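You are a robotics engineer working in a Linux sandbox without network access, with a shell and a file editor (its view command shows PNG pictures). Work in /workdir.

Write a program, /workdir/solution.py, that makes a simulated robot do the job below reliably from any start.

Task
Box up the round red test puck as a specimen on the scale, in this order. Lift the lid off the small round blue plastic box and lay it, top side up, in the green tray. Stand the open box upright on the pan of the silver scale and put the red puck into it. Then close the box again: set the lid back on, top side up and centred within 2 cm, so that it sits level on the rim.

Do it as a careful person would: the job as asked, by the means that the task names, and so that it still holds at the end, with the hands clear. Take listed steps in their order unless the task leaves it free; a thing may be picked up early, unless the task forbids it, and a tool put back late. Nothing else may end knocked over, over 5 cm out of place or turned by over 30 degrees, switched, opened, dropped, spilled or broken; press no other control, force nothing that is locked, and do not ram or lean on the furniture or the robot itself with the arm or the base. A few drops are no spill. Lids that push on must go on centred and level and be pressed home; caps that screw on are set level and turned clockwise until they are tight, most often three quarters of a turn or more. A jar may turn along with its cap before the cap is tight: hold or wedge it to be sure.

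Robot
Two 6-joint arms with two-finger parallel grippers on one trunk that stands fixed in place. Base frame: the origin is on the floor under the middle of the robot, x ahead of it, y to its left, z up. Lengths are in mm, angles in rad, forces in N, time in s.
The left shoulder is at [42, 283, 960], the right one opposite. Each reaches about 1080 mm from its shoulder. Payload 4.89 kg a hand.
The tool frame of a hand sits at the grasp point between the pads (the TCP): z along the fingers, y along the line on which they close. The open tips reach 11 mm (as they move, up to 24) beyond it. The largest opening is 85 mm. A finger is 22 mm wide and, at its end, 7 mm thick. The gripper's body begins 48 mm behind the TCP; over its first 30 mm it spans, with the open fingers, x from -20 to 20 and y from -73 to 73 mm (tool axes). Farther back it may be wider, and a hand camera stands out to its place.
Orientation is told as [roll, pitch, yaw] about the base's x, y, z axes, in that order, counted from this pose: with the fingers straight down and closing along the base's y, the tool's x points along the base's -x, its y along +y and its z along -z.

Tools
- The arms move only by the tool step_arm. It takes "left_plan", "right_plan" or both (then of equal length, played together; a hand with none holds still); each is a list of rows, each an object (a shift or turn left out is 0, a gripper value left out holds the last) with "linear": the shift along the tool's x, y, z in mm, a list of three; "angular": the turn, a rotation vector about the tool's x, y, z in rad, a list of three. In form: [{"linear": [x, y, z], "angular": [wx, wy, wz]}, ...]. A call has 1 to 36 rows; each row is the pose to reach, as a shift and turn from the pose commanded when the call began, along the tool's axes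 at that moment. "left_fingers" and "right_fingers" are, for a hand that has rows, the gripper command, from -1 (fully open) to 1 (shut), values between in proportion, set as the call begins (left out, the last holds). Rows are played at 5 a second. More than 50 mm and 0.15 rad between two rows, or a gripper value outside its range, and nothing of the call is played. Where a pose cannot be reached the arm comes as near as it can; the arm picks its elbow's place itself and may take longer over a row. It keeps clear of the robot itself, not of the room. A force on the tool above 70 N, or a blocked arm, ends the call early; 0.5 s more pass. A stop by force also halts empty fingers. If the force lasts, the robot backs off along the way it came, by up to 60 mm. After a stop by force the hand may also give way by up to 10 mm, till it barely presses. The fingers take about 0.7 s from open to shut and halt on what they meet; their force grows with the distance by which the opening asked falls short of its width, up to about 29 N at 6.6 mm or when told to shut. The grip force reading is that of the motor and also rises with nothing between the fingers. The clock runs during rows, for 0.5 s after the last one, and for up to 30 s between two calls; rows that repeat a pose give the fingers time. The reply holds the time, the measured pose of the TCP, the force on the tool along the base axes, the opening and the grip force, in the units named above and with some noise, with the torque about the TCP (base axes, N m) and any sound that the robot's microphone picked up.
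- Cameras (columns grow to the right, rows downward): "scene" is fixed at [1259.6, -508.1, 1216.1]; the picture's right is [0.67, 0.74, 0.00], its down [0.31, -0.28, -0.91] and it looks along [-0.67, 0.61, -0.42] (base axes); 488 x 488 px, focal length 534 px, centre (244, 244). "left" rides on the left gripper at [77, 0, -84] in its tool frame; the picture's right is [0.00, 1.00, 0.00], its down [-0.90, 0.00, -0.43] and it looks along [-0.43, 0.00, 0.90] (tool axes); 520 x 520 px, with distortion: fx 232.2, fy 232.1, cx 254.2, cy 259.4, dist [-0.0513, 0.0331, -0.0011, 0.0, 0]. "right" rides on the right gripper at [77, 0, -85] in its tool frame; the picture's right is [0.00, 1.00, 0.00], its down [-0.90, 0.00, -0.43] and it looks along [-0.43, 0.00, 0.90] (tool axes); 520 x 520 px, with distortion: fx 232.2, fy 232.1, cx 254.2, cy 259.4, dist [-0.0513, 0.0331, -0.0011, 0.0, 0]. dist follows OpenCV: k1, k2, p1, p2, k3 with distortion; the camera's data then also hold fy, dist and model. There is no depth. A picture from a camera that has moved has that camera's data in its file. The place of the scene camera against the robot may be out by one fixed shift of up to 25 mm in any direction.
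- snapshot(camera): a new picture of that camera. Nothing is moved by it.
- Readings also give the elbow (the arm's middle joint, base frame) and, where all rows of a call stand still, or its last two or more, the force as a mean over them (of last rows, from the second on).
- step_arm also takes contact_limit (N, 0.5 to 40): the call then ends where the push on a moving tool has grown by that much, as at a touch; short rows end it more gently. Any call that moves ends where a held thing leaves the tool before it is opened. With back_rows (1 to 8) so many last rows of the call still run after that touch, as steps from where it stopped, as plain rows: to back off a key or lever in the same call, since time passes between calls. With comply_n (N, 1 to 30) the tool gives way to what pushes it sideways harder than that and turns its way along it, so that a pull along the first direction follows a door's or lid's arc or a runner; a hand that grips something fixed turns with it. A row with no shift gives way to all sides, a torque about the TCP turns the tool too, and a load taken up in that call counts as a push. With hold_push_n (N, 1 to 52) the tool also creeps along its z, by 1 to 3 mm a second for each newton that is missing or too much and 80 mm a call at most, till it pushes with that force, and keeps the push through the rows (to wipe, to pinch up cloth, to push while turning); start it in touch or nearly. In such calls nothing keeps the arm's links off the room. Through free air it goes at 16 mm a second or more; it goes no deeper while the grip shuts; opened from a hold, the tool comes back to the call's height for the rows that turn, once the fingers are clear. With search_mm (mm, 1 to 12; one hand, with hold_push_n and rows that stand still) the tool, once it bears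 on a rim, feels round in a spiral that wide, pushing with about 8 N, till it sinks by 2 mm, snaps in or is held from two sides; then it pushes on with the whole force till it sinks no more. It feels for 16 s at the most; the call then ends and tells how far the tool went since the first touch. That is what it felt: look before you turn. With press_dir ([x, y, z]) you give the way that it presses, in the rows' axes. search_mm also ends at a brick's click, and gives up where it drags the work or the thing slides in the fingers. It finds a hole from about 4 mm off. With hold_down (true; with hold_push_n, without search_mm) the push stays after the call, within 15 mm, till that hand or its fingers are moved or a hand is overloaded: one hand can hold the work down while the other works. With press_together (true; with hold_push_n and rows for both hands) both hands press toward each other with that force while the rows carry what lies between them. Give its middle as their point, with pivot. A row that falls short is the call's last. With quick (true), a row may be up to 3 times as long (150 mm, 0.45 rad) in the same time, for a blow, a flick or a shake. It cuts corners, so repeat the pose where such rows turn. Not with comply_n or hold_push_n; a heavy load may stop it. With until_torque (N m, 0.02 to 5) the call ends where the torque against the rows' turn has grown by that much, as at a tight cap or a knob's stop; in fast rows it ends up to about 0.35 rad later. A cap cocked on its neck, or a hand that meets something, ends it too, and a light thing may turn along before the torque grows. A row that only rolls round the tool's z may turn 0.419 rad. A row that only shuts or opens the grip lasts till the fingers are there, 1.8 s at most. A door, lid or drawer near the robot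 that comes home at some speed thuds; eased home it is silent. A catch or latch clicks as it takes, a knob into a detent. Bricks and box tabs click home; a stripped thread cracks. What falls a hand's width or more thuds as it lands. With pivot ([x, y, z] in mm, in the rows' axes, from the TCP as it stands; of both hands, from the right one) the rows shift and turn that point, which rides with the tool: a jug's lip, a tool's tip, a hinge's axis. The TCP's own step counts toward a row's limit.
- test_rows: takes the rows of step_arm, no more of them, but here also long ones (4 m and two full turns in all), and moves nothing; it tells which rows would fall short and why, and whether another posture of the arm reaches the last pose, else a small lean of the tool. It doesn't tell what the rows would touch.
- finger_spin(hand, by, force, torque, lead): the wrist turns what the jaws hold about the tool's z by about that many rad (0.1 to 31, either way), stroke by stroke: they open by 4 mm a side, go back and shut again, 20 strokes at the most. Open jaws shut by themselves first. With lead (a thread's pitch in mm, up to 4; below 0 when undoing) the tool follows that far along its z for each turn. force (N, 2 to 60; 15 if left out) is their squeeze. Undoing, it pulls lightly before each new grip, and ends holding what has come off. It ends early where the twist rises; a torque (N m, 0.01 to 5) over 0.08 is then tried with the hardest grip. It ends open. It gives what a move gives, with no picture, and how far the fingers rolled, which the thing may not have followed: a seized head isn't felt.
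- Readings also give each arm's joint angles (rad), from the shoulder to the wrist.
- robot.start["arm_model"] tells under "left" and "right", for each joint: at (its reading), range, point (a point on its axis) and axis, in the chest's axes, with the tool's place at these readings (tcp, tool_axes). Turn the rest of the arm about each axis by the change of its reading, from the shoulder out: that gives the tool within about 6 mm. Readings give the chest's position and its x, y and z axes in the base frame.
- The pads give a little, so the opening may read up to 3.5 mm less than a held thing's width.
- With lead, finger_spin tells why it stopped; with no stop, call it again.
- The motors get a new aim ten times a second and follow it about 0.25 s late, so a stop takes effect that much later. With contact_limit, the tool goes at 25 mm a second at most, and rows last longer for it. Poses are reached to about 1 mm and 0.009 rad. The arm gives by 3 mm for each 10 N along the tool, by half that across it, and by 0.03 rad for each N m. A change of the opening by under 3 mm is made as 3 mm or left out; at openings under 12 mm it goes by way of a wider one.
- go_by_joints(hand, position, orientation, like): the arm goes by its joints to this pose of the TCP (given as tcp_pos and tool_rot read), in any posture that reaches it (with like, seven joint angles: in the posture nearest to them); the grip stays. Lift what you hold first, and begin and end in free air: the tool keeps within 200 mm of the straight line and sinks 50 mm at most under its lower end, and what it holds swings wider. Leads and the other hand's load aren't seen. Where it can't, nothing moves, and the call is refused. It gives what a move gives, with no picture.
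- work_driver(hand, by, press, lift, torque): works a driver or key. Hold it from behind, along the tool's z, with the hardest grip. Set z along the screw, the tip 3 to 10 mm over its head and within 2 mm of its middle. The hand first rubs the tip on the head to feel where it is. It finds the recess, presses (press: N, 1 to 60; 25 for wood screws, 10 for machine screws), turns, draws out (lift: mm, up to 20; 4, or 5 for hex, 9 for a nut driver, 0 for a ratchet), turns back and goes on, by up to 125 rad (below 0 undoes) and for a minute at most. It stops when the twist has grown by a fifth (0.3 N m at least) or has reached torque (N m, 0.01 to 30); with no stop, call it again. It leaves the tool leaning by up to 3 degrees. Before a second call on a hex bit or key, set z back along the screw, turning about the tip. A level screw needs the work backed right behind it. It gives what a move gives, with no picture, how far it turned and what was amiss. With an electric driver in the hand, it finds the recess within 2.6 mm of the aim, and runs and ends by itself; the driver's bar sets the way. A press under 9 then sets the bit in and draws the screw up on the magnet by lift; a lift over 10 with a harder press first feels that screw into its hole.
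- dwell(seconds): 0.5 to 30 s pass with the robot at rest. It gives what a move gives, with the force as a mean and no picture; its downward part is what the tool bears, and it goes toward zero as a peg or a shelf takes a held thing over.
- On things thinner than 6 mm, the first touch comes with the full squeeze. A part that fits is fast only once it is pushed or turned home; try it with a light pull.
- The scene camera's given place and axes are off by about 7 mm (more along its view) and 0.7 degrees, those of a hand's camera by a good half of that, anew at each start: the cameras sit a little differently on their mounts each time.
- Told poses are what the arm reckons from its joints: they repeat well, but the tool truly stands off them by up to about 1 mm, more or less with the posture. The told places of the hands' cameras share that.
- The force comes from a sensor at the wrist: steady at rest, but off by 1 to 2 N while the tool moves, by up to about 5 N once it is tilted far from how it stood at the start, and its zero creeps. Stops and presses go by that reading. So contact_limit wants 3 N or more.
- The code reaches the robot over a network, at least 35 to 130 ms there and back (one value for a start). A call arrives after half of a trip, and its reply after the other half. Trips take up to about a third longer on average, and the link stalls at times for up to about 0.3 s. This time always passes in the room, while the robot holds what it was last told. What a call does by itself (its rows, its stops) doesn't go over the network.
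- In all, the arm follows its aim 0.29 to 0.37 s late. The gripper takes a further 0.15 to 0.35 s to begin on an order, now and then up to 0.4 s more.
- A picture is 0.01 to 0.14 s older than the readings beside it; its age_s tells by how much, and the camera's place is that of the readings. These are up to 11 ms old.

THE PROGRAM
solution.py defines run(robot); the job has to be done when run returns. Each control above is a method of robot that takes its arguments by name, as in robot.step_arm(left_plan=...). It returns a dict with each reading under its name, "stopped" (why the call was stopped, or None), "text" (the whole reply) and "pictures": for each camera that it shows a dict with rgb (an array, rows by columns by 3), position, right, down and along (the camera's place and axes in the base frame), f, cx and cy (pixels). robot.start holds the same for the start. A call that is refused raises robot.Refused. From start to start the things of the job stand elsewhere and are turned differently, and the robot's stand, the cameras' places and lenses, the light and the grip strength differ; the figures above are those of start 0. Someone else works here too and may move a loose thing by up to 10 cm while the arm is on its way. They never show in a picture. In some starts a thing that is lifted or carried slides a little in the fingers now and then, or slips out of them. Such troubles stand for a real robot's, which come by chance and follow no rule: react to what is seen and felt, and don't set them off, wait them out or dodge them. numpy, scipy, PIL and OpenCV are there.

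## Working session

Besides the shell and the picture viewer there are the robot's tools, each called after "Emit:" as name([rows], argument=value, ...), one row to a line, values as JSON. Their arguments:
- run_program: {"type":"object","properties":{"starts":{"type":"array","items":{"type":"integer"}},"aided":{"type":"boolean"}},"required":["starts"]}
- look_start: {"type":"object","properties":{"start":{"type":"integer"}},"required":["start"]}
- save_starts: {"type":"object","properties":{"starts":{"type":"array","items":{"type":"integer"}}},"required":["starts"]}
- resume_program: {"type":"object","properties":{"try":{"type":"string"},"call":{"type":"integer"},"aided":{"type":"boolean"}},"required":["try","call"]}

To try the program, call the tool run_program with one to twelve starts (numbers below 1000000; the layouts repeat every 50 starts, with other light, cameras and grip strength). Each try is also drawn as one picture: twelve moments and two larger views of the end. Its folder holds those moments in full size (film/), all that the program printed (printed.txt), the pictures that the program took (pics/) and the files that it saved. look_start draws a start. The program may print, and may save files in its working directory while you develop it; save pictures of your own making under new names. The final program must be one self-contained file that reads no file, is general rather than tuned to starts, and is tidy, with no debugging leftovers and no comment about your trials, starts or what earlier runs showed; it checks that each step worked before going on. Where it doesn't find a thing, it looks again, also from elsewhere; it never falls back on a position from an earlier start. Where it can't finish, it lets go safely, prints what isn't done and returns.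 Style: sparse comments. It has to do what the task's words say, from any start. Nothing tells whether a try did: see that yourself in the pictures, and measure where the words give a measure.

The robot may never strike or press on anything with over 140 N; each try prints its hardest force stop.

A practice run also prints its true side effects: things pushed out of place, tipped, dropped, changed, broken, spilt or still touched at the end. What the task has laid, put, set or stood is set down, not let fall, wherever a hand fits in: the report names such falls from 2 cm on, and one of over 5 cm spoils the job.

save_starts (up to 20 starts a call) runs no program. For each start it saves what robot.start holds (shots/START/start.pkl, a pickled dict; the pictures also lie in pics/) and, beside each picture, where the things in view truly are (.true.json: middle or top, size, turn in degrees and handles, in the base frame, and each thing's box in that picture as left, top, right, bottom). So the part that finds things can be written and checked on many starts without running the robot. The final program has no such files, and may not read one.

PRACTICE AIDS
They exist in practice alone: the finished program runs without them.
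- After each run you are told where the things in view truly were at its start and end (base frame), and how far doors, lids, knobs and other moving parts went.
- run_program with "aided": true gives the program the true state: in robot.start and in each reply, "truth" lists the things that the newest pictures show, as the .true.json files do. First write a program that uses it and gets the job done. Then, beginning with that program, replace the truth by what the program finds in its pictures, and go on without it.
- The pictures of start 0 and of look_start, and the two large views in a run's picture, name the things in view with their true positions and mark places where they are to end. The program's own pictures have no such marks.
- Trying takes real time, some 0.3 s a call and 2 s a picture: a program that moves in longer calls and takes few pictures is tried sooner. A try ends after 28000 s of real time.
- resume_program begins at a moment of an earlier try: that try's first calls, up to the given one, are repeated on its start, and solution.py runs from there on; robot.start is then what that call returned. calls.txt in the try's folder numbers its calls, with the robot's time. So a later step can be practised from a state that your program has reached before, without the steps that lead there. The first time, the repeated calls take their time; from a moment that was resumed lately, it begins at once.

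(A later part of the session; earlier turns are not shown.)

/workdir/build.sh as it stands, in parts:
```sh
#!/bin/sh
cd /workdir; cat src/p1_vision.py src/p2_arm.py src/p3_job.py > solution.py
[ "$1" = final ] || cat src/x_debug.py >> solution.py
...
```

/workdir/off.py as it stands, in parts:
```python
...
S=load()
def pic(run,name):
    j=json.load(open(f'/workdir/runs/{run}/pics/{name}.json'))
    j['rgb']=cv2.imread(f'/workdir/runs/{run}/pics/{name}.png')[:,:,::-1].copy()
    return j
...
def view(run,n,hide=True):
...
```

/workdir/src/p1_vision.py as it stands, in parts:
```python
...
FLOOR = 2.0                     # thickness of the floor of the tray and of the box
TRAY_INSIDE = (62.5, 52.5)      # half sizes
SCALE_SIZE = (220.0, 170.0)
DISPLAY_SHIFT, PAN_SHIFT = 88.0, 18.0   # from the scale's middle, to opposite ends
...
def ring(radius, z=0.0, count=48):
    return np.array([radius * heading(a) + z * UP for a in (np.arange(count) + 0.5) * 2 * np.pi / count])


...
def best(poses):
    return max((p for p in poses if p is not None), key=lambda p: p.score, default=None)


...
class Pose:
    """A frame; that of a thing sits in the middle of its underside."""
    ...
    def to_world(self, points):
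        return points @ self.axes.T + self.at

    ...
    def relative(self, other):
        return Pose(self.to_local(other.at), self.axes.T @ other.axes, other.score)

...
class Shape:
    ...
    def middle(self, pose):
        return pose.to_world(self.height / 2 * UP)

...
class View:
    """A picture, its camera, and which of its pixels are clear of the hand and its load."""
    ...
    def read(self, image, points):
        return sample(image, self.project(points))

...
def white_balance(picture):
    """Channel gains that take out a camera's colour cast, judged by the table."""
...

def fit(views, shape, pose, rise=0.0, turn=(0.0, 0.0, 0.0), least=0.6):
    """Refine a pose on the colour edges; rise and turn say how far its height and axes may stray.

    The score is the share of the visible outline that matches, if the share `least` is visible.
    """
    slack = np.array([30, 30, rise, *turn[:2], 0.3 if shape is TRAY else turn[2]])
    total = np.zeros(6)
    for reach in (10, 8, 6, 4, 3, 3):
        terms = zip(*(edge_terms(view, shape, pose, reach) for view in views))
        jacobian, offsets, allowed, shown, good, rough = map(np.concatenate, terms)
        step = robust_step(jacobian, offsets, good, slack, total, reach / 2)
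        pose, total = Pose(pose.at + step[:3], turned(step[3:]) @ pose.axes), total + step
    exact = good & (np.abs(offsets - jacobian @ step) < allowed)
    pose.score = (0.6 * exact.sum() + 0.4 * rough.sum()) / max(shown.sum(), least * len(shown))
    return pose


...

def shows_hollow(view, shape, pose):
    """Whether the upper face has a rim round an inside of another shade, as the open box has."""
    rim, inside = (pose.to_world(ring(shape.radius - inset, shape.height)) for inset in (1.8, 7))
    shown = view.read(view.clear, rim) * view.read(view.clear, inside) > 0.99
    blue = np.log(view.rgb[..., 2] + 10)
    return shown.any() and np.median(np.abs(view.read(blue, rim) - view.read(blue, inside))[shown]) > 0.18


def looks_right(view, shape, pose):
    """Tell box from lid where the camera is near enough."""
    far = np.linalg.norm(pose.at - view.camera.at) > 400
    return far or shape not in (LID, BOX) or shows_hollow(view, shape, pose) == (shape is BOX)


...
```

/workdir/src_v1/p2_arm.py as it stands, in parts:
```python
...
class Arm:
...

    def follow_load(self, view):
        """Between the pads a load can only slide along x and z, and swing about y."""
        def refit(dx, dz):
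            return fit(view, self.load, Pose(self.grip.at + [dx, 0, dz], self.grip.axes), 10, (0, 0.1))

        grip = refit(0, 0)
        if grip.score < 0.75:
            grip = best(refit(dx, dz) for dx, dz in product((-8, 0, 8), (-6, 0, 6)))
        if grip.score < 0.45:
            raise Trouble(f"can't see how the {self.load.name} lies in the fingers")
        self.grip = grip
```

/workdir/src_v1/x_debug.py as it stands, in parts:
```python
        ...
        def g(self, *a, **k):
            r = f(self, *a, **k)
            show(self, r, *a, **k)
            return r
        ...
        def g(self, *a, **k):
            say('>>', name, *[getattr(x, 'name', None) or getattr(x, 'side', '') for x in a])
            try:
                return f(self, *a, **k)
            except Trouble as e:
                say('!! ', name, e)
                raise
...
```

```bash
cd /workdir && python3 - <<'E'
p='src/p1_vision.py'; s=open(p).read()
old=s[s.index('def shows_hollow('):s.index('def looks_right(')]
new='''def shows_hollow(view, shape, pose):
    """Whether the shade changes sharply just inside the upper face's edge, as at the rim of the open box."""
    rings = np.array([pose.to_world(ring(shape.radius - inset, shape.height)) for inset in np.arange(1.8, 12, 1.4)])
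    shades = view.read(np.log(view.rgb[..., 2] + 10), rings)[:, (view.read(view.clear, rings) > 0.99).all(axis=0)]
    return shades.size > 0 and np.median(np.abs(shades[3:] - shades[:-3]).max(axis=0)) > 0.17


'''
s=s.replace(old,new)
s=s.replace("TRAY_INSIDE = (62.5, 52.5)      # half sizes\nSCALE_SIZE = (220.0, 170.0)","TRAY_INSIDE = np.array([62.5, 52.5])    # half sizes\nSCALE_SIZE = np.array([220.0, 170.0])")
open(p,'w').write(s)

p='src/p2_arm.py'; s=open(p).read()
old=s[s.index('    def follow_load(self, view):'):]
new='''    def follow_load(self, view):
        """Between the pads a load can only slide along x and z, and swing about y."""
        def refit(dx, dz):
            return fit([view], self.load, Pose(self.grip.at + [dx, 0, dz], self.grip.axes), 10, (0, 0.1, 0))

        if fit([view], self.load, self.grip, drift=0.7).score > 0.8:
            return
        grip = best(refit(dx, dz) for dx, dz in product((-8, 0, 8), (-6, 0, 6)))
        if grip.score > max(fit([view], self.load, self.grip, drift=0.7).score + 0.1, 0.6):
            self.grip = grip
'''
s=s.replace(old,new)
open(p,'w').write(s)
p='src/p1_vision.py'; s=open(p).read()
s=s.replace('''def fit(views, shape, pose, rise=0.0, turn=(0.0, 0.0, 0.0), least=0.6):
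    """Refine a pose on the colour edges; rise and turn say how far its height and axes may stray.
''','''def fit(views, shape, pose, rise=0.0, turn=(0.0, 0.0, 0.0), drift=30.0, least=0.6):
    """Refine a pose on the colour edges; rise, turn and drift say how far its height, axes and place may stray.
''')
s=s.replace("slack = np.array([30, 30, rise,","slack = np.array([drift, drift, rise,")
open(p,'w').write(s)
E
cat > t14.py <<'E'
"""in-hand: fixed-grip score vs free fit"""
from off import *
import sys
np.set_printoptions(precision=1,suppress=True,linewidth=200)
rows=[]
for run in [os.path.basename(d) for d in sorted(glob.glob('runs/007*'))]:
    n=0;sh=None;g0=None
    for l in open(f'runs/{run}/log.txt'):
        m=re.match(r'\s+look (\d+)',l)
        if m: n=int(m[1])
        f=re.match(r'\s+fit pick (\w+) \[(.*?)\] tilt 0.00',l)
        if f:
            sh=dict(lid=S.LID,box=S.BOX,puck=S.PUCK)[f[1]]
            v,tool,mount,p,L=view(run,n); g0=tool.relative(S.Pose(np.array(f[2].split(),float))); g0.at[1]=0
        if m and 'grip' in l and n<60:
            v,tool,mount,p,L=view(run,n); w=S.View(p,mount,S.white_balance(pic(run,'000_'+L['side'])))
            a=S.fit([w],sh,g0,drift=0.0); b=S.best(S.fit([w],sh,S.Pose(g0.at+[dx,0,dz],g0.axes),10,(0,.1,0)) for dx,dz in((0,0),(0,6),(0,-6)))
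            c=S.fit([w],sh,g0,10,(0,.1,0))
            ln=lambda g:np.arctan2(-g.axes[0,2],-g.axes[2,2])
            rows.append((sh.name,run,n,a.score,c.score,*(sh.middle(c)-sh.middle(g0)),ln(c)-ln(g0),b.score))
for name in('lid','box','puck'):
    A=np.array([r[3:] for r in rows if r[0]==name])
    print(name,len(A)); 
    for k,t in enumerate(('fixed','free','dx','dy','dz','dlean','multi')): print('  ',t,np.round(np.percentile(A[:,k],[0,5,25,50,75,95,100]),2).tolist())
for r in rows:
    if abs(r[5])>2 or abs(r[7])>2.5 or abs(r[8])>.06: print(r[:3],np.round(r[3:],2).tolist())
E
python3 t14.py
```

```text
lid 75
   fixed [0.21, 0.28, 0.64, 0.86, 0.93, 0.97, 0.98]
   free [0.7, 0.82, 0.91, 0.94, 0.96, 0.98, 0.98]
   dx [-1.89, -0.89, -0.1, 0.52, 2.21, 3.4, 3.81]
   dy [-0.3, -0.13, -0.05, 0.03, 0.15, 0.32, 1.25]
   dz [-5.43, -2.32, -1.07, -0.18, 0.59, 1.14, 1.48]
   dlean [-0.03, -0.02, -0.01, -0.01, -0.01, 0.03, 0.15]
   multi [0.7, 0.82, 0.91, 0.94, 0.96, 0.98, 0.98]
box 32
   fixed [0.63, 0.64, 0.78, 0.83, 0.89, 0.92, 0.93]
   free [0.78, 0.79, 0.88, 0.91, 0.93, 0.96, 0.97]
   dx [-1.18, -0.72, -0.12, 0.11, 0.49, 1.67, 2.27]
   dy [-0.21, -0.15, -0.06, 0.03, 0.14, 0.24, 0.3]
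   dz [-4.51, -0.98, -0.19, 0.35, 1.08, 1.97, 2.27]
   dlean [-0.07, -0.06, -0.04, -0.02, -0.01, -0.0, 0.01]
   multi [0.78, 0.79, 0.88, 0.92, 0.93, 0.96, 0.97]
puck 67
   fixed [0.0, 0.0, 0.78, 0.94, 0.96, 0.98, 0.99]
   free [0.0, 0.0, 0.9, 0.94, 0.95, 0.98, 0.99]
   dx [-0.92, -0.74, 0.04, 0.6, 0.87, 1.44, 2.26]
   dy [-0.38, -0.3, -0.14, -0.03, 0.0, 0.22, 0.39]
   dz [-1.78, -1.4, -0.85, -0.44, 0.0, 0.68, 1.19]
   dlean [-0.05, -0.04, -0.04, -0.03, -0.02, 0.0, 0.01]
   multi [0.0, 0.0, 0.9, 0.94, 0.95, 0.99, 0.99]
('box', '007_start10', 53) [0.82, 0.96, -0.02, 0.23, 1.85, -0.07, 0.96]
('puck', '007_start11', 31) [0.48, 0.9, 2.26, -0.33, -0.4, -0.03, 0.9]
('lid', '007_start11', 36) [0.3, 0.98, 3.38, -0.02, -0.6, -0.02, 0.98]
('lid', '007_start11', 37) [0.37, 0.95, 3.04, -0.05, -0.3, -0.03, 0.96]
('lid', '007_start11', 38) [0.41, 0.94, 3.04, -0.05, -0.83, -0.01, 0.94]
('lid', '007_start12', 51) [0.58, 0.95, 2.76, -0.04, -1.83, -0.0, 0.95]
('lid', '007_start12', 52) [0.67, 0.91, 2.65, -0.13, -1.47, -0.01, 0.91]
('lid', '007_start12', 53) [0.67, 0.88, 2.6, -0.06, -1.55, -0.0, 0.88]
('lid', '007_start12', 54) [0.64, 0.92, 2.64, -0.11, -1.47, -0.01, 0.92]
('lid', '007_start12', 55) [0.71, 0.86, 2.58, -0.06, -1.54, -0.0, 0.86]
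('lid', '007_start13', 10) [0.85, 0.7, -1.4, 1.23, -1.37, 0.1, 0.7]
('lid', '007_start13', 11) [0.9, 0.72, -1.89, 1.25, -0.85, 0.09, 0.72]
('box', '007_start13', 17) [0.68, 0.79, 2.12, 0.03, -1.0, -0.01, 0.79]
('box', '007_start13', 18) [0.64, 0.91, 2.27, -0.09, -0.97, -0.01, 0.91]
('lid', '007_start13', 33) [0.25, 0.89, 3.81, 0.14, -1.28, -0.0, 0.9]
('lid', '007_start13', 34) [0.22, 0.97, 3.7, 0.08, -0.9, -0.01, 0.97]
('lid', '007_start13', 35) [0.43, 0.91, 3.81, 0.02, -1.06, -0.02, 0.91]
('lid', '007_start14', 55) [0.63, 0.98, 2.19, 0.08, -1.08, -0.01, 0.98]
('lid', '007_start14', 56) [0.57, 0.94, 2.09, 0.08, -3.53, -0.0, 0.95]
('lid', '007_start14', 57) [0.4, 0.95, 2.22, 0.07, -3.46, -0.01, 0.95]
('lid', '007_start15', 30) [0.62, 0.94, 2.31, 0.14, -1.37, -0.0, 0.97]
('lid', '007_start15', 31) [0.63, 0.9, 2.16, 0.26, -0.83, -0.01, 0.9]
('lid', '007_start15', 32) [0.65, 0.89, 2.29, 0.21, -1.04, -0.01, 0.89]
('lid', '007_start16', 38) [0.61, 0.96, 2.19, -0.02, -1.73, -0.0, 0.97]
('lid', '007_start16', 39) [0.71, 0.73, 1.37, -0.11, -5.43, 0.15, 0.74]
('lid', '007_start16', 40) [0.73, 0.92, 2.03, 0.06, -1.35, -0.01, 0.92]
('lid', '007_start16', 41) [0.68, 0.74, 1.37, -0.1, -5.39, 0.15, 0.74]
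('lid', '007_start16', 42) [0.78, 0.95, 2.0, 0.01, -1.31, -0.01, 0.95]
('lid', '007_start18', 30) [0.43, 0.91, 3.45, 0.08, -0.67, -0.01, 0.93]
('lid', '007_start18', 31) [0.25, 0.97, 3.35, -0.06, -0.23, -0.02, 0.97]
('lid', '007_start18', 32) [0.29, 0.87, 3.37, -0.04, -0.18, -0.03, 0.87]
('lid', '007_start18', 33) [0.21, 0.93, 3.35, -0.08, -0.24, -0.02, 0.94]
('lid', '007_start18', 34) [0.3, 0.91, 3.35, -0.03, -0.43, -0.02, 0.91]
('box', '007_start9', 18) [0.64, 0.96, 0.08, 0.01, -4.51, -0.02, 0.96]
('lid', '007_start9', 30) [0.71, 0.97, 2.0, 0.04, -1.81, -0.0, 0.97]
('lid', '007_start9', 32) [0.81, 0.96, 2.02, 0.25, -1.45, -0.01, 0.96]
```

```bash
cd /workdir; ls; wc -l src/* src_v1/*; cat build.sh; cat src/p1_vision.py
```

```text
__pycache__
build.sh
calx.pkl
dev.py
lg.sh
lk.py
m2.py
mont.py
off.py
pics
runs
shots
solution.py
src
src_v1
start0
t1.py
t10.py
t11.py
t12.py
t13.py
t14.py
t2.py
t3.py
t4.py
t5.py
t6.py
t7.py
t8.py
t9.py
tab.py
tab2.py
   471 src/p1_vision.py
   138 src/p2_arm.py
   560 src/p3_job.py
    20 src/x_cal.py
    56 src/x_debug.py
   410 src_v1/p1_vision.py
   139 src_v1/p2_arm.py
   560 src_v1/p3_job.py
    20 src_v1/x_cal.py
    56 src_v1/x_debug.py
  2430 total
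#!/bin/sh
cd /workdir; cat src/p1_vision.py src/p2_arm.py src/p3_job.py > solution.py
[ "$1" = final ] || cat src/x_debug.py >> solution.py
python3 -m py_compile solution.py
"""Box up the red test puck on the scale: lid to tray, box to pan, puck in, lid on.

Lengths are in mm, angles in rad. Things are found by fitting their outlines to the pictures.
"""
from dataclasses import dataclass, field
from functools import cached_property
from itertools import product

import cv2
import numpy as np
from scipy.spatial.transform import Rotation

UP = np.array([0.0, 0.0, 1.0])
OPEN_GAP = 85.0
FLOOR = 2.0                     # thickness of the floor of the tray and of the box
TRAY_INSIDE = np.array([62.5, 52.5])    # half sizes
SCALE_SIZE = np.array([220.0, 170.0])
DISPLAY_SHIFT, PAN_SHIFT = 88.0, 18.0   # from the scale's middle, to opposite ends
FAINTEST = {"blue": 0.03, "red": 0.3, "green": 0.1}     # least hue that can still be a thing of that colour
WOOD = np.array([1.10, 1.0, 0.83])      # the table's colour in neutral light


class Trouble(Exception):
    """Something didn't work; it may be tried again."""


# ---------------------------------------------------------------- geometry

def turned(vector):
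    return cv2.Rodrigues(np.asarray(vector, float))[0]


def heading(angle):
    return np.array([np.cos(angle), np.sin(angle), 0.0])


def wrapped(angle):
    return (angle + np.pi) % (2 * np.pi) - np.pi


def apart(a, b):
    return np.linalg.norm((a - b)[..., :2], axis=-1)


def ring(radius, z=0.0, count=48):
    return np.array([radius * heading(a) + z * UP for a in (np.arange(count) + 0.5) * 2 * np.pi / count])


def prism(radius, low, high, half=(0.0, 0.0)):
    """Vertices of a cylinder or, with half sizes, of a block with rounded corners."""
    points = np.vstack([ring(radius, low), ring(radius, high)])
    return points + np.sign(points) * [*half, 0]


def block(xs, ys, zs):
    return np.array(list(product(xs, ys, zs)), float)


def best(poses):
    return max((p for p in poses if p is not None), key=lambda p: p.score, default=None)


@dataclass
class Pose:
    """A frame; that of a thing sits in the middle of its underside."""
    at: np.ndarray
    axes: np.ndarray = field(default_factory=lambda: np.eye(3))
    score: float = 0.0

    def to_world(self, points):
        return points @ self.axes.T + self.at

    def to_local(self, points):
        return (points - self.at) @ self.axes

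    def carrying(self, other):
        return Pose(self.to_world(other.at), self.axes @ other.axes, other.score)

    def relative(self, other):
        return Pose(self.to_local(other.at), self.axes.T @ other.axes, other.score)

    @property
    def tilt(self):
        return np.arccos(np.clip(self.axes[2, 2], -1, 1))

    @property
    def yaw(self):
        return np.arctan2(self.axes[1, 0], self.axes[0, 0])


@dataclass(eq=False)
class Shape:
    name: str
    colour: str
    radius: float
    height: float
    parts: list
    yaws: tuple = (0.0,)

    def middle(self, pose):
        return pose.to_world(self.height / 2 * UP)

    def centred(self, middle, axes, score=0.0):
        return Pose(middle - self.height / 2 * axes[:, 2], axes, score)

    def lowest(self, pose):
        return pose.to_world(self.parts[0])[:, 2].min()

    def flipped(self, pose):
        return self.centred(self.middle(pose), pose.axes * [1, -1, -1], pose.score)


LID = Shape("lid", "blue", 34.5, 10.0, [prism(34.5, 0, 10)])
BOX = Shape("box", "blue", 32.0, 30.0, [prism(32, 0, 30)])
CLOSED_BOX = Shape("closed box", "blue", 34.5, 40.0, [prism(32, 0, 30), prism(34.5, 30, 40)])
PUCK = Shape("puck", "red", 25.0, 22.0, [prism(25, 0, 22)])
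TRAY = Shape("tray", "green", 65.0, 40.0, [prism(6, 0, 40, (58.5, 48.5))], tuple(np.arange(12) * np.pi / 12))
SCALE = Shape("scale", "", 110.0, 18.0, [prism(15, 0, 18, (95, 70))])
BARE_SPOT = Shape("free spot", "", 60.0, 0.0, [])
TUMBLES = [turned(tilt * heading(step * share * 2 * np.pi))
           for tilt, count, share in ((0, 1, 1), (0.4, 6, 1 / 6), (0.8, 10, 1 / 10), (1.2, 12, 1 / 12), (1.57, 6, 1 / 12))
           for step in range(count)]


def finger_reach(gap):
    """How far the tips stand beyond the TCP; they swing on a 57 mm link."""
    return np.sqrt(57.15 ** 2 - (gap / 2 - 4.9) ** 2) - 32.5


def hand_parts(gap):
    """The gripper as convex parts in the tool frame."""
    tip, y = finger_reach(gap), gap / 2
    finger = [block((-11, 11), (y, y + 8), (tip - 38, tip)),
              np.vstack([block((-8, 8), (y + 6, y + 12), (tip - 10,)),
                         block((-14, 14), (y + 4, y + 26), (tip - 42,))]),
              np.vstack([block((-20, 20), (y, y + 28), (tip - 42,)),
                         block((-20, 20), (8, 73), (-62,))])]
    return finger + [part * [1, -1, 1] for part in finger] + [block((-22, 22), (-45, 45), (-70, -50))]


# ---------------------------------------------------------------- pictures

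def told_camera(picture):
    return Pose(np.array(picture["position"], float), np.array([picture[k] for k in ("right", "down", "along")]).T)


class View:
    """A picture, its camera, and which of its pixels are clear of the hand and its load."""

    def __init__(self, picture, camera=None, gains=1.0):
        self.camera = camera or told_camera(picture)
        self.focal = np.array([picture["f"], picture.get("fy", picture["f"])])
        self.centre = np.array([picture["cx"], picture["cy"]])
        self.dist = np.array(picture.get("dist", np.zeros(5)), float)
        self.rgb = cv2.GaussianBlur((picture["rgb"] * gains).astype(np.float32), (0, 0), 0.7)
        self.clear = np.ones(self.rgb.shape[:2], np.float32)
        r, g, b = cv2.split(self.rgb)
        self.level = level = self.rgb.max(axis=2) + 10
        pink = (level > 150) & ((r - 2 * g + b) / level > 0.12) & ((r - g) / level > 0.15)
        self.masks = {"blue": ((b - g) / level > 0.06) & ((b - r) / level > 0.13),
                      "red": ((r - np.maximum(g, b)) / level > 0.42) | pink,
                      "green": (g - np.maximum(r, b)) / level > 0.15}
        self.tints = {"blue": b - (r + g) / 2, "red": r - g, "green": g - (r + b) / 2}

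    @cached_property
    def tabletop(self):
        """Brightness against the table's where a pixel has the table's hue, else 0."""
        r, g, b = cv2.split(cv2.blur(self.rgb, (3, 3)))
        warm, rosy = (r - b) / self.level, (r - g) / self.level
        likely = (self.clear > 0) & (warm > 0.12) & (warm < 0.5) & (rosy > 0)
        if not likely.any():
            return np.zeros_like(self.level)
        likely &= self.level >= 0.7 * np.percentile(self.level[likely], 90)
        alike = (np.abs(warm - np.median(warm[likely])) < 0.08) & (np.abs(rosy - np.median(rosy[likely])) < 0.05)
        return alike * self.clear * self.level / np.median(self.level[likely])

    def ideal(self, points):
        local = self.camera.to_local(points)
        return np.clip(local[..., :2] / np.maximum(local[..., 2:], 1e-3), -30, 30)

    def project(self, points):
        x, y = np.moveaxis(self.ideal(points), -1, 0)
        k1, k2, p1, p2, k3 = self.dist
        r2 = np.minimum(x * x + y * y, 4.0)
        gain = 1 + r2 * (k1 + r2 * (k2 + r2 * k3)) + 2 * (p1 * y + p2 * x)
        return np.stack([x * gain + p2 * r2, y * gain + p1 * r2], -1) * self.focal + self.centre

    def on_plane(self, pixel, z):
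        flat = ((np.asarray(pixel) - self.centre) / self.focal).reshape(1, 1, 2)
        ray = self.camera.axes @ np.append(cv2.undistortPoints(flat, np.eye(3), self.dist), 1)
        return self.camera.at + ray * (z - self.camera.at[2]) / min(ray[2], -1e-3)

    def read(self, image, points):
        return sample(image, self.project(points))

    def silhouette(self, parts, pose, grow=0):
        mask = np.zeros(self.clear.shape, np.uint8)
        for part in parts:
            corners = self.project(pose.to_world(part)).round().astype(np.int32)
            cv2.fillConvexPoly(mask, cv2.convexHull(corners), 1)
        return cv2.dilate(mask, np.ones((2 * grow + 1,) * 2, np.uint8)) > 0

    def hide(self, parts, pose):
        self.clear[self.silhouette(parts, pose, 4)] = 0


def white_balance(picture):
    """Channel gains that take out a camera's colour cast, judged by the table."""
    view = View(picture)
    wood = view.rgb[view.tabletop > 0.8]
    if len(wood) < 3000:
        return np.ones(3)
    colour = np.median(wood, axis=0)
    return np.clip(WOOD * colour[1] / colour, 0.88, 1.14)


def sample(image, pixels):
    """The image at a list or grid of pixels; 0 outside it."""
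    grid = pixels.astype(np.float32).reshape(len(pixels), -1, 2)
    values = cv2.remap(image.astype(np.float32, copy=False), grid, None, cv2.INTER_LINEAR)
    return values.reshape(pixels.shape[:-1] + image.shape[2:])


def outline(view, shape, pose, count=90):
    """Points on the shape's silhouette and their outward normals in the picture."""
    solids = [pose.to_world(part) for part in shape.parts]
    flats = [view.ideal(solid).astype(np.float32) for solid in solids]
    hulls = [cv2.convexHull(flat, returnPoints=False)[:, 0] for flat in flats]
    points, normals = [], []
    for solid, flat, hull in zip(solids, flats, hulls):
        loop = np.append(hull, hull[0])
        run = np.append(0, np.cumsum(np.linalg.norm(np.diff(flat[loop], axis=0), axis=1)))
        marks = (np.arange(count) + 0.5) * run[-1] / count
        rim = np.stack([np.interp(marks, run, solid[loop, k]) for k in range(3)], -1)
        along = view.project(np.roll(rim, -1, 0)) - view.project(np.roll(rim, 1, 0))
        normal = along[:, ::-1] * [1, -1] / (np.linalg.norm(along, axis=1)[:, None] + 1e-9)
        keep = np.ones(count, bool)
        for other, edge in zip(flats, hulls):
            if other is not flat:
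                keep &= [cv2.pointPolygonTest(other[edge], q, False) <= 0 for q in view.ideal(rim).tolist()]
        points.append(rim[keep])
        normals.append(normal[keep])
    return np.vstack(points), np.vstack(normals)


def find_edges(image, pixels, normals, reach):
    """Offset, along each normal, of the steepest fall in the image, and the size of that fall."""
    steps = np.arange(-reach - 1.5, reach + 1.6, 0.5)
    profile = sample(image, pixels[:, None] + steps[:, None] * normals[:, None])
    fall = profile[:, :-4] - profile[:, 4:]
    peak = fall[:, 1:-1].argmax(axis=1) + 1
    before, top, after = (fall[np.arange(len(peak)), peak + k] for k in (-1, 0, 1))
    fine = np.clip(0.5 * (after - before) / np.maximum(2 * top - before - after, 1e-6), -1, 1)
    return steps[peak + 2] + 0.5 * fine, top


def edge_motion(view, points, normals):
    """Pixels that each edge moves along its normal per mm of its point along x, y and z."""
    base = view.project(points)
    return np.stack([((view.project(points + 0.1 * d) - base) * normals).sum(1) for d in np.eye(3)], -1) * 10


def robust_step(jacobian, offsets, usable, slack, so_far, scale):
    """Least-squares step that ignores outliers; slack is the prior's spread for each unknown."""
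    prior = 1 / np.maximum(np.square(slack), 1e-10)
    step = np.zeros(len(prior))
    for _ in range(6):
        weights = usable / (1 + ((offsets - jacobian @ step) / scale) ** 2) ** 2
        step = np.linalg.solve(jacobian.T @ (weights[:, None] * jacobian) + np.diag(prior),
                               jacobian.T @ (weights * offsets) - prior * so_far)
    return step


def edge_terms(view, shape, pose, reach):
    """For each outline point: how its pixel moves with the pose, where its edge lies, and how well it agrees."""
    points, normals = outline(view, shape, pose)
    pixels, tint, mask = view.project(points), view.tints[shape.colour], view.masks[shape.colour]
    hue = tint / view.level
    offsets, falls = find_edges(tint, pixels, normals, reach)

    def borders(edges, margin):
        inner, outer = edges - margin * normals, edges + margin * normals
        within = sample(mask, inner) > 0.5 if reach > 4 else sample(hue, inner) > FAINTEST[shape.colour]
        return within & (sample(mask, outer) < 0.5) & (sample(hue, inner) - sample(hue, outer) > 0.03)

    shown = sample(view.clear, pixels) > 0.99
    if shape.colour == "blue" and reach < 4:      # lid and box may overlap in the picture
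        shown &= sample(mask, pixels + 4 * normals) < 0.5
    motion = edge_motion(view, points, normals)
    allowed = 0.8 + 0.015 * shape.radius * np.linalg.norm(motion, axis=1) * (1 + (shape is TRAY))
    good = shown & borders(pixels + offsets[:, None] * normals, 3) & (falls > 3)
    return (np.hstack([motion, np.cross(points - pose.at, motion)]), offsets + 0.25, allowed,
            shown, good, shown & borders(pixels, 2.5))


def fit(views, shape, pose, rise=0.0, turn=(0.0, 0.0, 0.0), drift=30.0, least=0.6):
    """Refine a pose on the colour edges; rise, turn and drift say how far its height, axes and place may stray.

    The score is the share of the visible outline that matches, if the share `least` is visible.
    """
    slack = np.array([drift, drift, rise, *turn[:2], 0.3 if shape is TRAY else turn[2]])
    total = np.zeros(6)
    for reach in (10, 8, 6, 4, 3, 3):
        terms = zip(*(edge_terms(view, shape, pose, reach) for view in views))
        jacobian, offsets, allowed, shown, good, rough = map(np.concatenate, terms)
        step = robust_step(jacobian, offsets, good, slack, total, reach / 2)
        pose, total = Pose(pose.at + step[:3], turned(step[3:]) @ pose.axes), total + step
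    exact = good & (np.abs(offsets - jacobian @ step) < allowed)
    pose.score = (0.6 * exact.sum() + 0.4 * rough.sum()) / max(shown.sum(), least * len(shown))
    return pose


def patches(view, shape):
    """The pixels of the shape's colour; the box may hold the puck."""
    mask = (view.masks[shape.colour] | (view.masks["red"] & (shape is BOX))) & (view.clear > 0)
    return cv2.morphologyEx(mask.astype(np.uint8), cv2.MORPH_CLOSE, np.ones((3, 3), np.uint8))


def coarse_match(views, shape, middle, shifts, turns):
    """For each turn, the shifted pose at which the shape's colour best fills its outline; best first."""
    signed = [(2 * patches(view, shape).astype(np.float32) - 1) * view.clear for view in views]
    poses = []
    for axes in turns:
        match = 0
        for view, image in zip(views, signed):
            rim = outline(view, shape, shape.centred(middle, axes), 32)[0] - middle
            inner, outer = (view.read(image, middle + shifts[:, None] + k * rim).mean(1) for k in (0.85, 1.15))
            match = match + (inner - outer / 2) / len(views)
        poses.append(shape.centred(middle + shifts[match.argmax()], axes, match.max()))
    return sorted(poses, key=lambda pose: -pose.score)


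def guesses(view, shape, z, near, within, turns):
    """Rough poses at about height z, one for each patch of the shape's colour that could be it."""
    _, _, stats, middles = cv2.connectedComponentsWithStats(patches(view, shape))
    for area, middle in zip(stats[1:, cv2.CC_STAT_AREA], middles[1:]):
        seed = view.on_plane(middle, z + shape.height / 2) if area >= 40 else None
        if seed is None or apart(seed, view.camera.at) > 1800 or (near is not None and apart(seed, near) > within):
            continue
        share = area / max(view.silhouette(shape.parts, shape.centred(seed, np.eye(3))).sum(), 1)
        steps = 12 if share < 1.4 else 30       # a large patch may be several things
        span = np.arange(-steps, steps + 1) * 0.1 * shape.radius
        if share > 0.15:
            pose = coarse_match([view], shape, seed, block(span, span, (0,)), turns)[0]
            if pose.score > 0.3:
                yield pose


def shows_hollow(view, shape, pose):
    """Whether the shade changes sharply just inside the upper face's edge, as at the rim of the open box."""
    rings = np.array([pose.to_world(ring(shape.radius - inset, shape.height)) for inset in np.arange(1.8, 12, 1.4)])
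    shades = view.read(np.log(view.rgb[..., 2] + 10), rings)[:, (view.read(view.clear, rings) > 0.99).all(axis=0)]
    return shades.size > 0 and np.median(np.abs(shades[3:] - shades[:-3]).max(axis=0)) > 0.17


def looks_right(view, shape, pose):
    """Tell box from lid where the camera is near enough."""
    far = np.linalg.norm(pose.at - view.camera.at) > 400
    return far or shape not in (LID, BOX) or shows_hollow(view, shape, pose) == (shape is BOX)


def detect(view, shape, z, near=None, within=np.inf, rise=0.0):
    """The best match of a shape that stands upright at about height z, or None."""
    turns = [turned(yaw * UP) for yaw in shape.yaws]
    poses = (fit([view], shape, guess, rise) for guess in guesses(view, shape, z, near, within, turns))
    return best(p for p in poses if p.score > 0.6 and looks_right(view, shape, p))


def fit_tumbled(views, shape, rough):
    """The pose of a round thing that may lie any way, with the axis towards its top."""
    span = np.arange(-24, 25, 6)
    starts = coarse_match(views, shape, shape.middle(rough), block(span, span, span[1:]), TUMBLES)[:6]
    pose = best(fit(views, shape, start, 20, (0.3, 0.3, 0.3)) for start in starts + [rough])
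    pose = shape.flipped(pose) if pose.tilt > np.pi / 2 else pose
    if shape is LID or (shape is PUCK and pose.tilt < 1.2):
        return pose
    votes = 0.0
    for view in views:
        sight = view.camera.at - shape.middle(pose)
        facing = pose.axes[:, 2] @ sight / np.linalg.norm(sight)
        face = pose if facing > 0 else shape.flipped(pose)
        pin = view.read(view.masks["red"], face.to_world(ring(2, shape.height, 6))).mean() < 0.5
        votes += facing ** 3 * (1 if (pin if shape is PUCK else shows_hollow(view, shape, face)) else -1)
    return pose if votes >= 0 else shape.flipped(pose)


def scale_evidence(view, middle, yaw, half, cell, unseen):
    """On a level grid, how well each of the scale's four sides and a display at either end would match."""
    axes = turned(yaw * UP)
    ticks = np.arange(-half, half + 1, cell)
    grid = middle + ticks[:, None, None] * axes[:, 0] + ticks[None, :, None] * axes[:, 1]
    pixels = view.project(grid)
    r, g, b = cv2.split(sample(view.rgb, pixels))
    shown = cv2.erode(sample(view.clear, pixels), np.ones((3, 3), np.uint8)) > 0.99
    level = r + g + b + 40

    def mean(image, length, width):
        return cv2.blur(image.astype(np.float32), (int(width / cell) | 1, int(length / cell) | 1))

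    def ahead(image, distance, axis):
        return np.roll(image, -round(distance / cell), axis)

    sides = []
    for axis, sign in product((0, 1), (1, -1)):
        warmer, lighter = (ahead(a, sign * cell, axis) - ahead(a, -sign * cell, axis)
                           for a in ((r - b) / level, np.log(level)))
        edge = np.clip(warmer / 0.035, -0.3, 1) / 2 + np.clip(np.abs(lighter) / 0.2, 0, 1) / 2
        strip = (0, SCALE_SIZE[1] - 30) if axis == 0 else (SCALE_SIZE[0] - 30, 0)
        sides.append(ahead(mean(np.where(shown, edge, unseen), *strip), sign * SCALE_SIZE[axis] / 2, axis))
    green = np.where(shown, (g - r) / level, 0)
    patch, beside = mean(green, 20, 60), mean(green, 12, 60)
    display = np.clip((patch - ahead(beside, 22, 0) / 2 - ahead(beside, -22, 0) / 2) / 0.025, 0, 1)
    display *= (patch < 0.08) & (mean(shown, 56, 60) > 0.7)
    rim = int(SCALE_SIZE[0] / 2 / cell) + 2
    inner = np.s_[rim:-rim, rim:-rim]
    return (grid[inner], np.array([side[inner] for side in sides]),
            ahead(display, DISPLAY_SHIFT, 0)[inner], ahead(display, -DISPLAY_SHIFT, 0)[inner])


def match_scale(view, middle, yaw, half, cell):
    """The best place for the scale's top at this yaw, and how clearly its x points away from the display."""
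    grid, sides, front, back = scale_evidence(view, middle, yaw, half, cell, 0.35)
    score = 0.55 * sides.mean(axis=0) + 0.2 * sides.min(axis=0) + 0.25 * np.maximum(front, back)
    peak = np.unravel_index(score.argmax(), score.shape)
    return Pose(grid[peak], turned(yaw * UP), score[peak]), back[peak] - front[peak]


def detect_scale(view, table, near, within):
    """The scale's pose or None, and a vector that points to its pan's end as far as that shows."""
    middle = np.array([near[0], near[1], table + SCALE.height])
    top = best(match_scale(view, middle, yaw, within + 130, 5)[0] for yaw in np.radians(np.arange(0, 180, 5)))
    top, lead = max((match_scale(view, top.at, top.yaw + d, 140, 4) for d in np.radians(np.arange(-4, 5))),
                    key=lambda match: match[0].score)
    if top.score - 0.1 * abs(lead) < 0.6:
        return None, np.zeros(3)
    return Pose(top.at - SCALE.height * UP, top.axes, top.score), lead * top.axes[:, 0]


def scale_stands(view, pose):
    """Whether all that shows of the scale's sides is still where it was."""
    _, sides, _, _ = scale_evidence(view, pose.at + SCALE.height * UP, pose.yaw, 128, 4, 0.7)
    return sides.min(axis=0).max() > 0.45


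def fit_mount(picture, mount, gap):
    """A hand camera's true pose in the tool frame, from the edges of the open finger pads."""
    view = View(picture, mount)
    tip, y = finger_reach(gap), gap / 2
    edges = [((8.6, y + 1.5, tip), (8.6, y + 5, tip)), ((5, y, tip), (-5, y, tip)),
             ((-10.8, y, tip - 6), (-10.8, y, tip - 28))]
    points, normals = [], []
    for (a, b), side in product(edges, (1, -1)):
        line = np.linspace(a, b, 10) * [1, side, 1]
        first, last, pad = view.project(np.array([line[0], line[-1], [0, side * y, tip - 15]]))
        normal = (last - first)[::-1] * [1, -1] / np.linalg.norm(last - first)
        points.append(line)
        normals.append(np.tile(normal * np.sign(normal @ (first - pad)), (10, 1)))
    points, normals = np.vstack(points), np.vstack(normals)
    dark = -view.rgb.mean(axis=2)
    across, along = np.arange(-12, 12.1), np.arange(-20, 20.1, 2)
    shifts = block(across, across, along) @ mount.axes.T
    pixels, probes = view.project(points[1::2] - shifts[:, None]), 2 * normals[1::2]
    contrast = sample(dark, pixels - probes) - sample(dark, pixels + probes)
    shift = shifts[np.argmax(np.sqrt(np.clip(contrast, 0, None)).sum(axis=1))]
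    for reach in (3, 2, 2):
        offsets, falls = find_edges(dark, view.project(points - shift), normals, reach)
        jacobian = -edge_motion(view, points - shift, normals)
        step = robust_step(jacobian, offsets, falls > 12, np.full(3, 6.0), shift, 1.0)
        shift = shift + step
    hits = (falls > 12) & (np.abs(offsets - jacobian @ step) < 0.8)
    return Pose(mount.at + shift, mount.axes, hits.mean())
```

```bash
cd /workdir; cat src/p2_arm.py
```

```text
# ---------------------------------------------------------------- arms

@dataclass
class Stance:
    """A tool pose: the fingers point down and lean towards the heading yaw; the camera rides behind."""
    at: np.ndarray
    yaw: float
    lean: float = 0.0

    @property
    def tool(self):
        return Pose(self.at, turned(self.yaw * UP) @ turned([0, np.pi - self.lean, 0]))

    def moved(self, shift):
        return Stance(self.at + shift, self.yaw, self.lean)

    def at_height(self, z):
        return self.moved((z - self.at[2]) * UP)


class Arm:
    def __init__(self, robot, side):
        self.robot, self.side, self.reading = robot, side, robot.start
        self.load = self.grip = None        # the held shape and its pose in the tool frame
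        self.mount = self.told_mount = self.tool.relative(told_camera(robot.start["pictures"][side]))
        self.gains = white_balance(robot.start["pictures"][side])
        model = robot.start["arm_model"][side]
        points, across = np.array(model["point"]), np.array(model["axis"][1])
        flat = points - np.outer(points @ across, across)
        self.base = np.array([*points[0, :2], points[1, 2]]) + robot.start["chest position"]
        self.offset = (points[5] - points[0]) @ across
        self.span = np.linalg.norm(flat[3] - flat[1]) + np.linalg.norm(flat[4] - flat[3])
        self.link = np.linalg.norm(np.cross(points[6] - points[5], model["axis"][6]))
        self.length = abs((model["tcp"] - points[5]) @ model["axis"][6])

    @property
    def gap(self):
        return self.reading[self.side + "_finger_gap"]

    @property
    def tool(self):
        axes = Rotation.from_euler("xyz", self.reading[self.side + "_tool_rot"]).as_matrix()
        return Pose(np.array(self.reading[self.side + "_tcp_pos"], float), axes * [-1, 1, -1])

    @property
    def stance(self):
        tool = self.tool
        yaw = np.arctan2(-tool.axes[0, 1], tool.axes[1, 1])
        return Stance(tool.at, yaw, np.arctan2(tool.axes[:, 2] @ heading(yaw), -tool.axes[2, 2]))

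    def bearing(self, point):
        """The heading of the arm's plane when its wrist is over the point."""
        x, y, _ = point - self.base
        return np.arctan2(y, x) - np.arcsin(np.clip(self.offset / np.hypot(x, y), -1, 1))

    def twist(self, stance):
        return wrapped(stance.yaw - self.bearing(stance.at))

    def reaches(self, stance, margin=12.0):
        tool = stance.tool
        wrist = tool.at - self.length * tool.axes[:, 2]
        across = heading(self.bearing(wrist) + np.pi / 2)
        link = np.cross(tool.axes[:, 2], across)
        link /= np.linalg.norm(link)
        stretch = np.linalg.norm(wrist - self.link * link - self.offset * across - self.base)
        return 230 < stretch < self.span - margin and -tool.axes[:, 0] @ link > np.cos(2.85)

    def drawn_in(self, stance):
        """The stance, moved towards the robot as far as it takes to reach it."""
        for _ in range(80):
            if self.reaches(stance, 6.0) or apart(stance.at, self.base) < 500:
                break
            stance = stance.moved(-5 * heading(self.bearing(stance.at)))
        return stance

    def play(self, poses, **options):
        tool = self.tool
        rows = [{"linear": tool.to_local(p.at).tolist(),
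                 "angular": Rotation.from_matrix(tool.axes.T @ p.axes).as_rotvec().tolist()} for p in poses]
        self.reading = self.robot.step_arm(**{self.side + "_plan": rows}, **options)
        return self.reading["stopped"]

    def move(self, goal, pace, **options):
        """Go straight to the goal at up to pace mm a row; returns why the arm stopped early, if it did."""
        start = self.stance
        first, last = (self.bearing(s.at) + self.twist(s) for s in (start, goal))
        turn = np.hypot(last - first, goal.lean - start.lean)
        rows = int(np.ceil(max(np.linalg.norm(goal.at - start.at) / pace, turn / 0.12, 1)))
        speeds = np.array([0.3, 0.7] + [1.0] * (rows - 2) + [0.7, 0.3] if pace > 10 else [1.0] * rows + [0.0])
        path = [Stance(start.at + s * (goal.at - start.at), first + s * (last - first),
                       start.lean + s * (goal.lean - start.lean)).tool for s in np.cumsum(speeds) / speeds.sum()]
        stopped = None
        for piece in np.array_split(path, int(np.ceil(max(len(path) / 36, turn / 2.5)))):
            stopped = stopped or self.play(piece, **options)
        if self.load and not self.holds(self.load):
            raise Trouble(f"the {self.load.name} slipped out of the fingers")
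        return stopped

    def go(self, goal, pace=None):
        stopped = self.move(goal, pace or (25.0 if self.load else 42.0))
        if stopped or np.linalg.norm(self.tool.at - goal.at) > 8:
            raise Trouble(f"the {self.side} arm didn't get there ({stopped or 'out of reach'})")

    def feel(self, goal, pace=5.0):
        """Move slowly and stop at a touch; tells whether there was one."""
        return bool(self.move(goal, pace, contact_limit=4.5))

    def set_gap(self, gap):
        self.play([self.tool], **{self.side + "_fingers": float(1 - 2 * gap / OPEN_GAP)})

    def holds(self, shape):
        return -7 < self.gap - 2 * shape.radius < 3

    def look(self, picture=None):
        """A view from the hand; on the way it checks the camera's mount or how the load lies."""
        picture = picture or self.robot.snapshot(camera=self.side)["pictures"][self.side]
        if self.mount.score < 0.9 and self.gap > OPEN_GAP - 2:
            mount = fit_mount(picture, self.told_mount, self.gap)
            self.mount = mount if mount.score > max(self.mount.score, 0.6) else self.mount
        view = View(picture, self.tool.carrying(self.mount), self.gains)
        view.hide(hand_parts(self.gap), self.tool)
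        if self.load:
            self.follow_load(View(picture, self.mount, self.gains))
            view.hide(self.load.parts, self.tool.carrying(self.grip))
        return view

    def follow_load(self, view):
        """Between the pads a load can only slide along x and z, and swing about y."""
        def refit(dx, dz):
            return fit([view], self.load, Pose(self.grip.at + [dx, 0, dz], self.grip.axes), 10, (0, 0.1, 0))

        if fit([view], self.load, self.grip, drift=0.7).score > 0.8:
            return
        grip = best(refit(dx, dz) for dx, dz in product((-8, 0, 8), (-6, 0, 6)))
        if grip.score > max(fit([view], self.load, self.grip, drift=0.7).score + 0.1, 0.6):
            self.grip = grip
```

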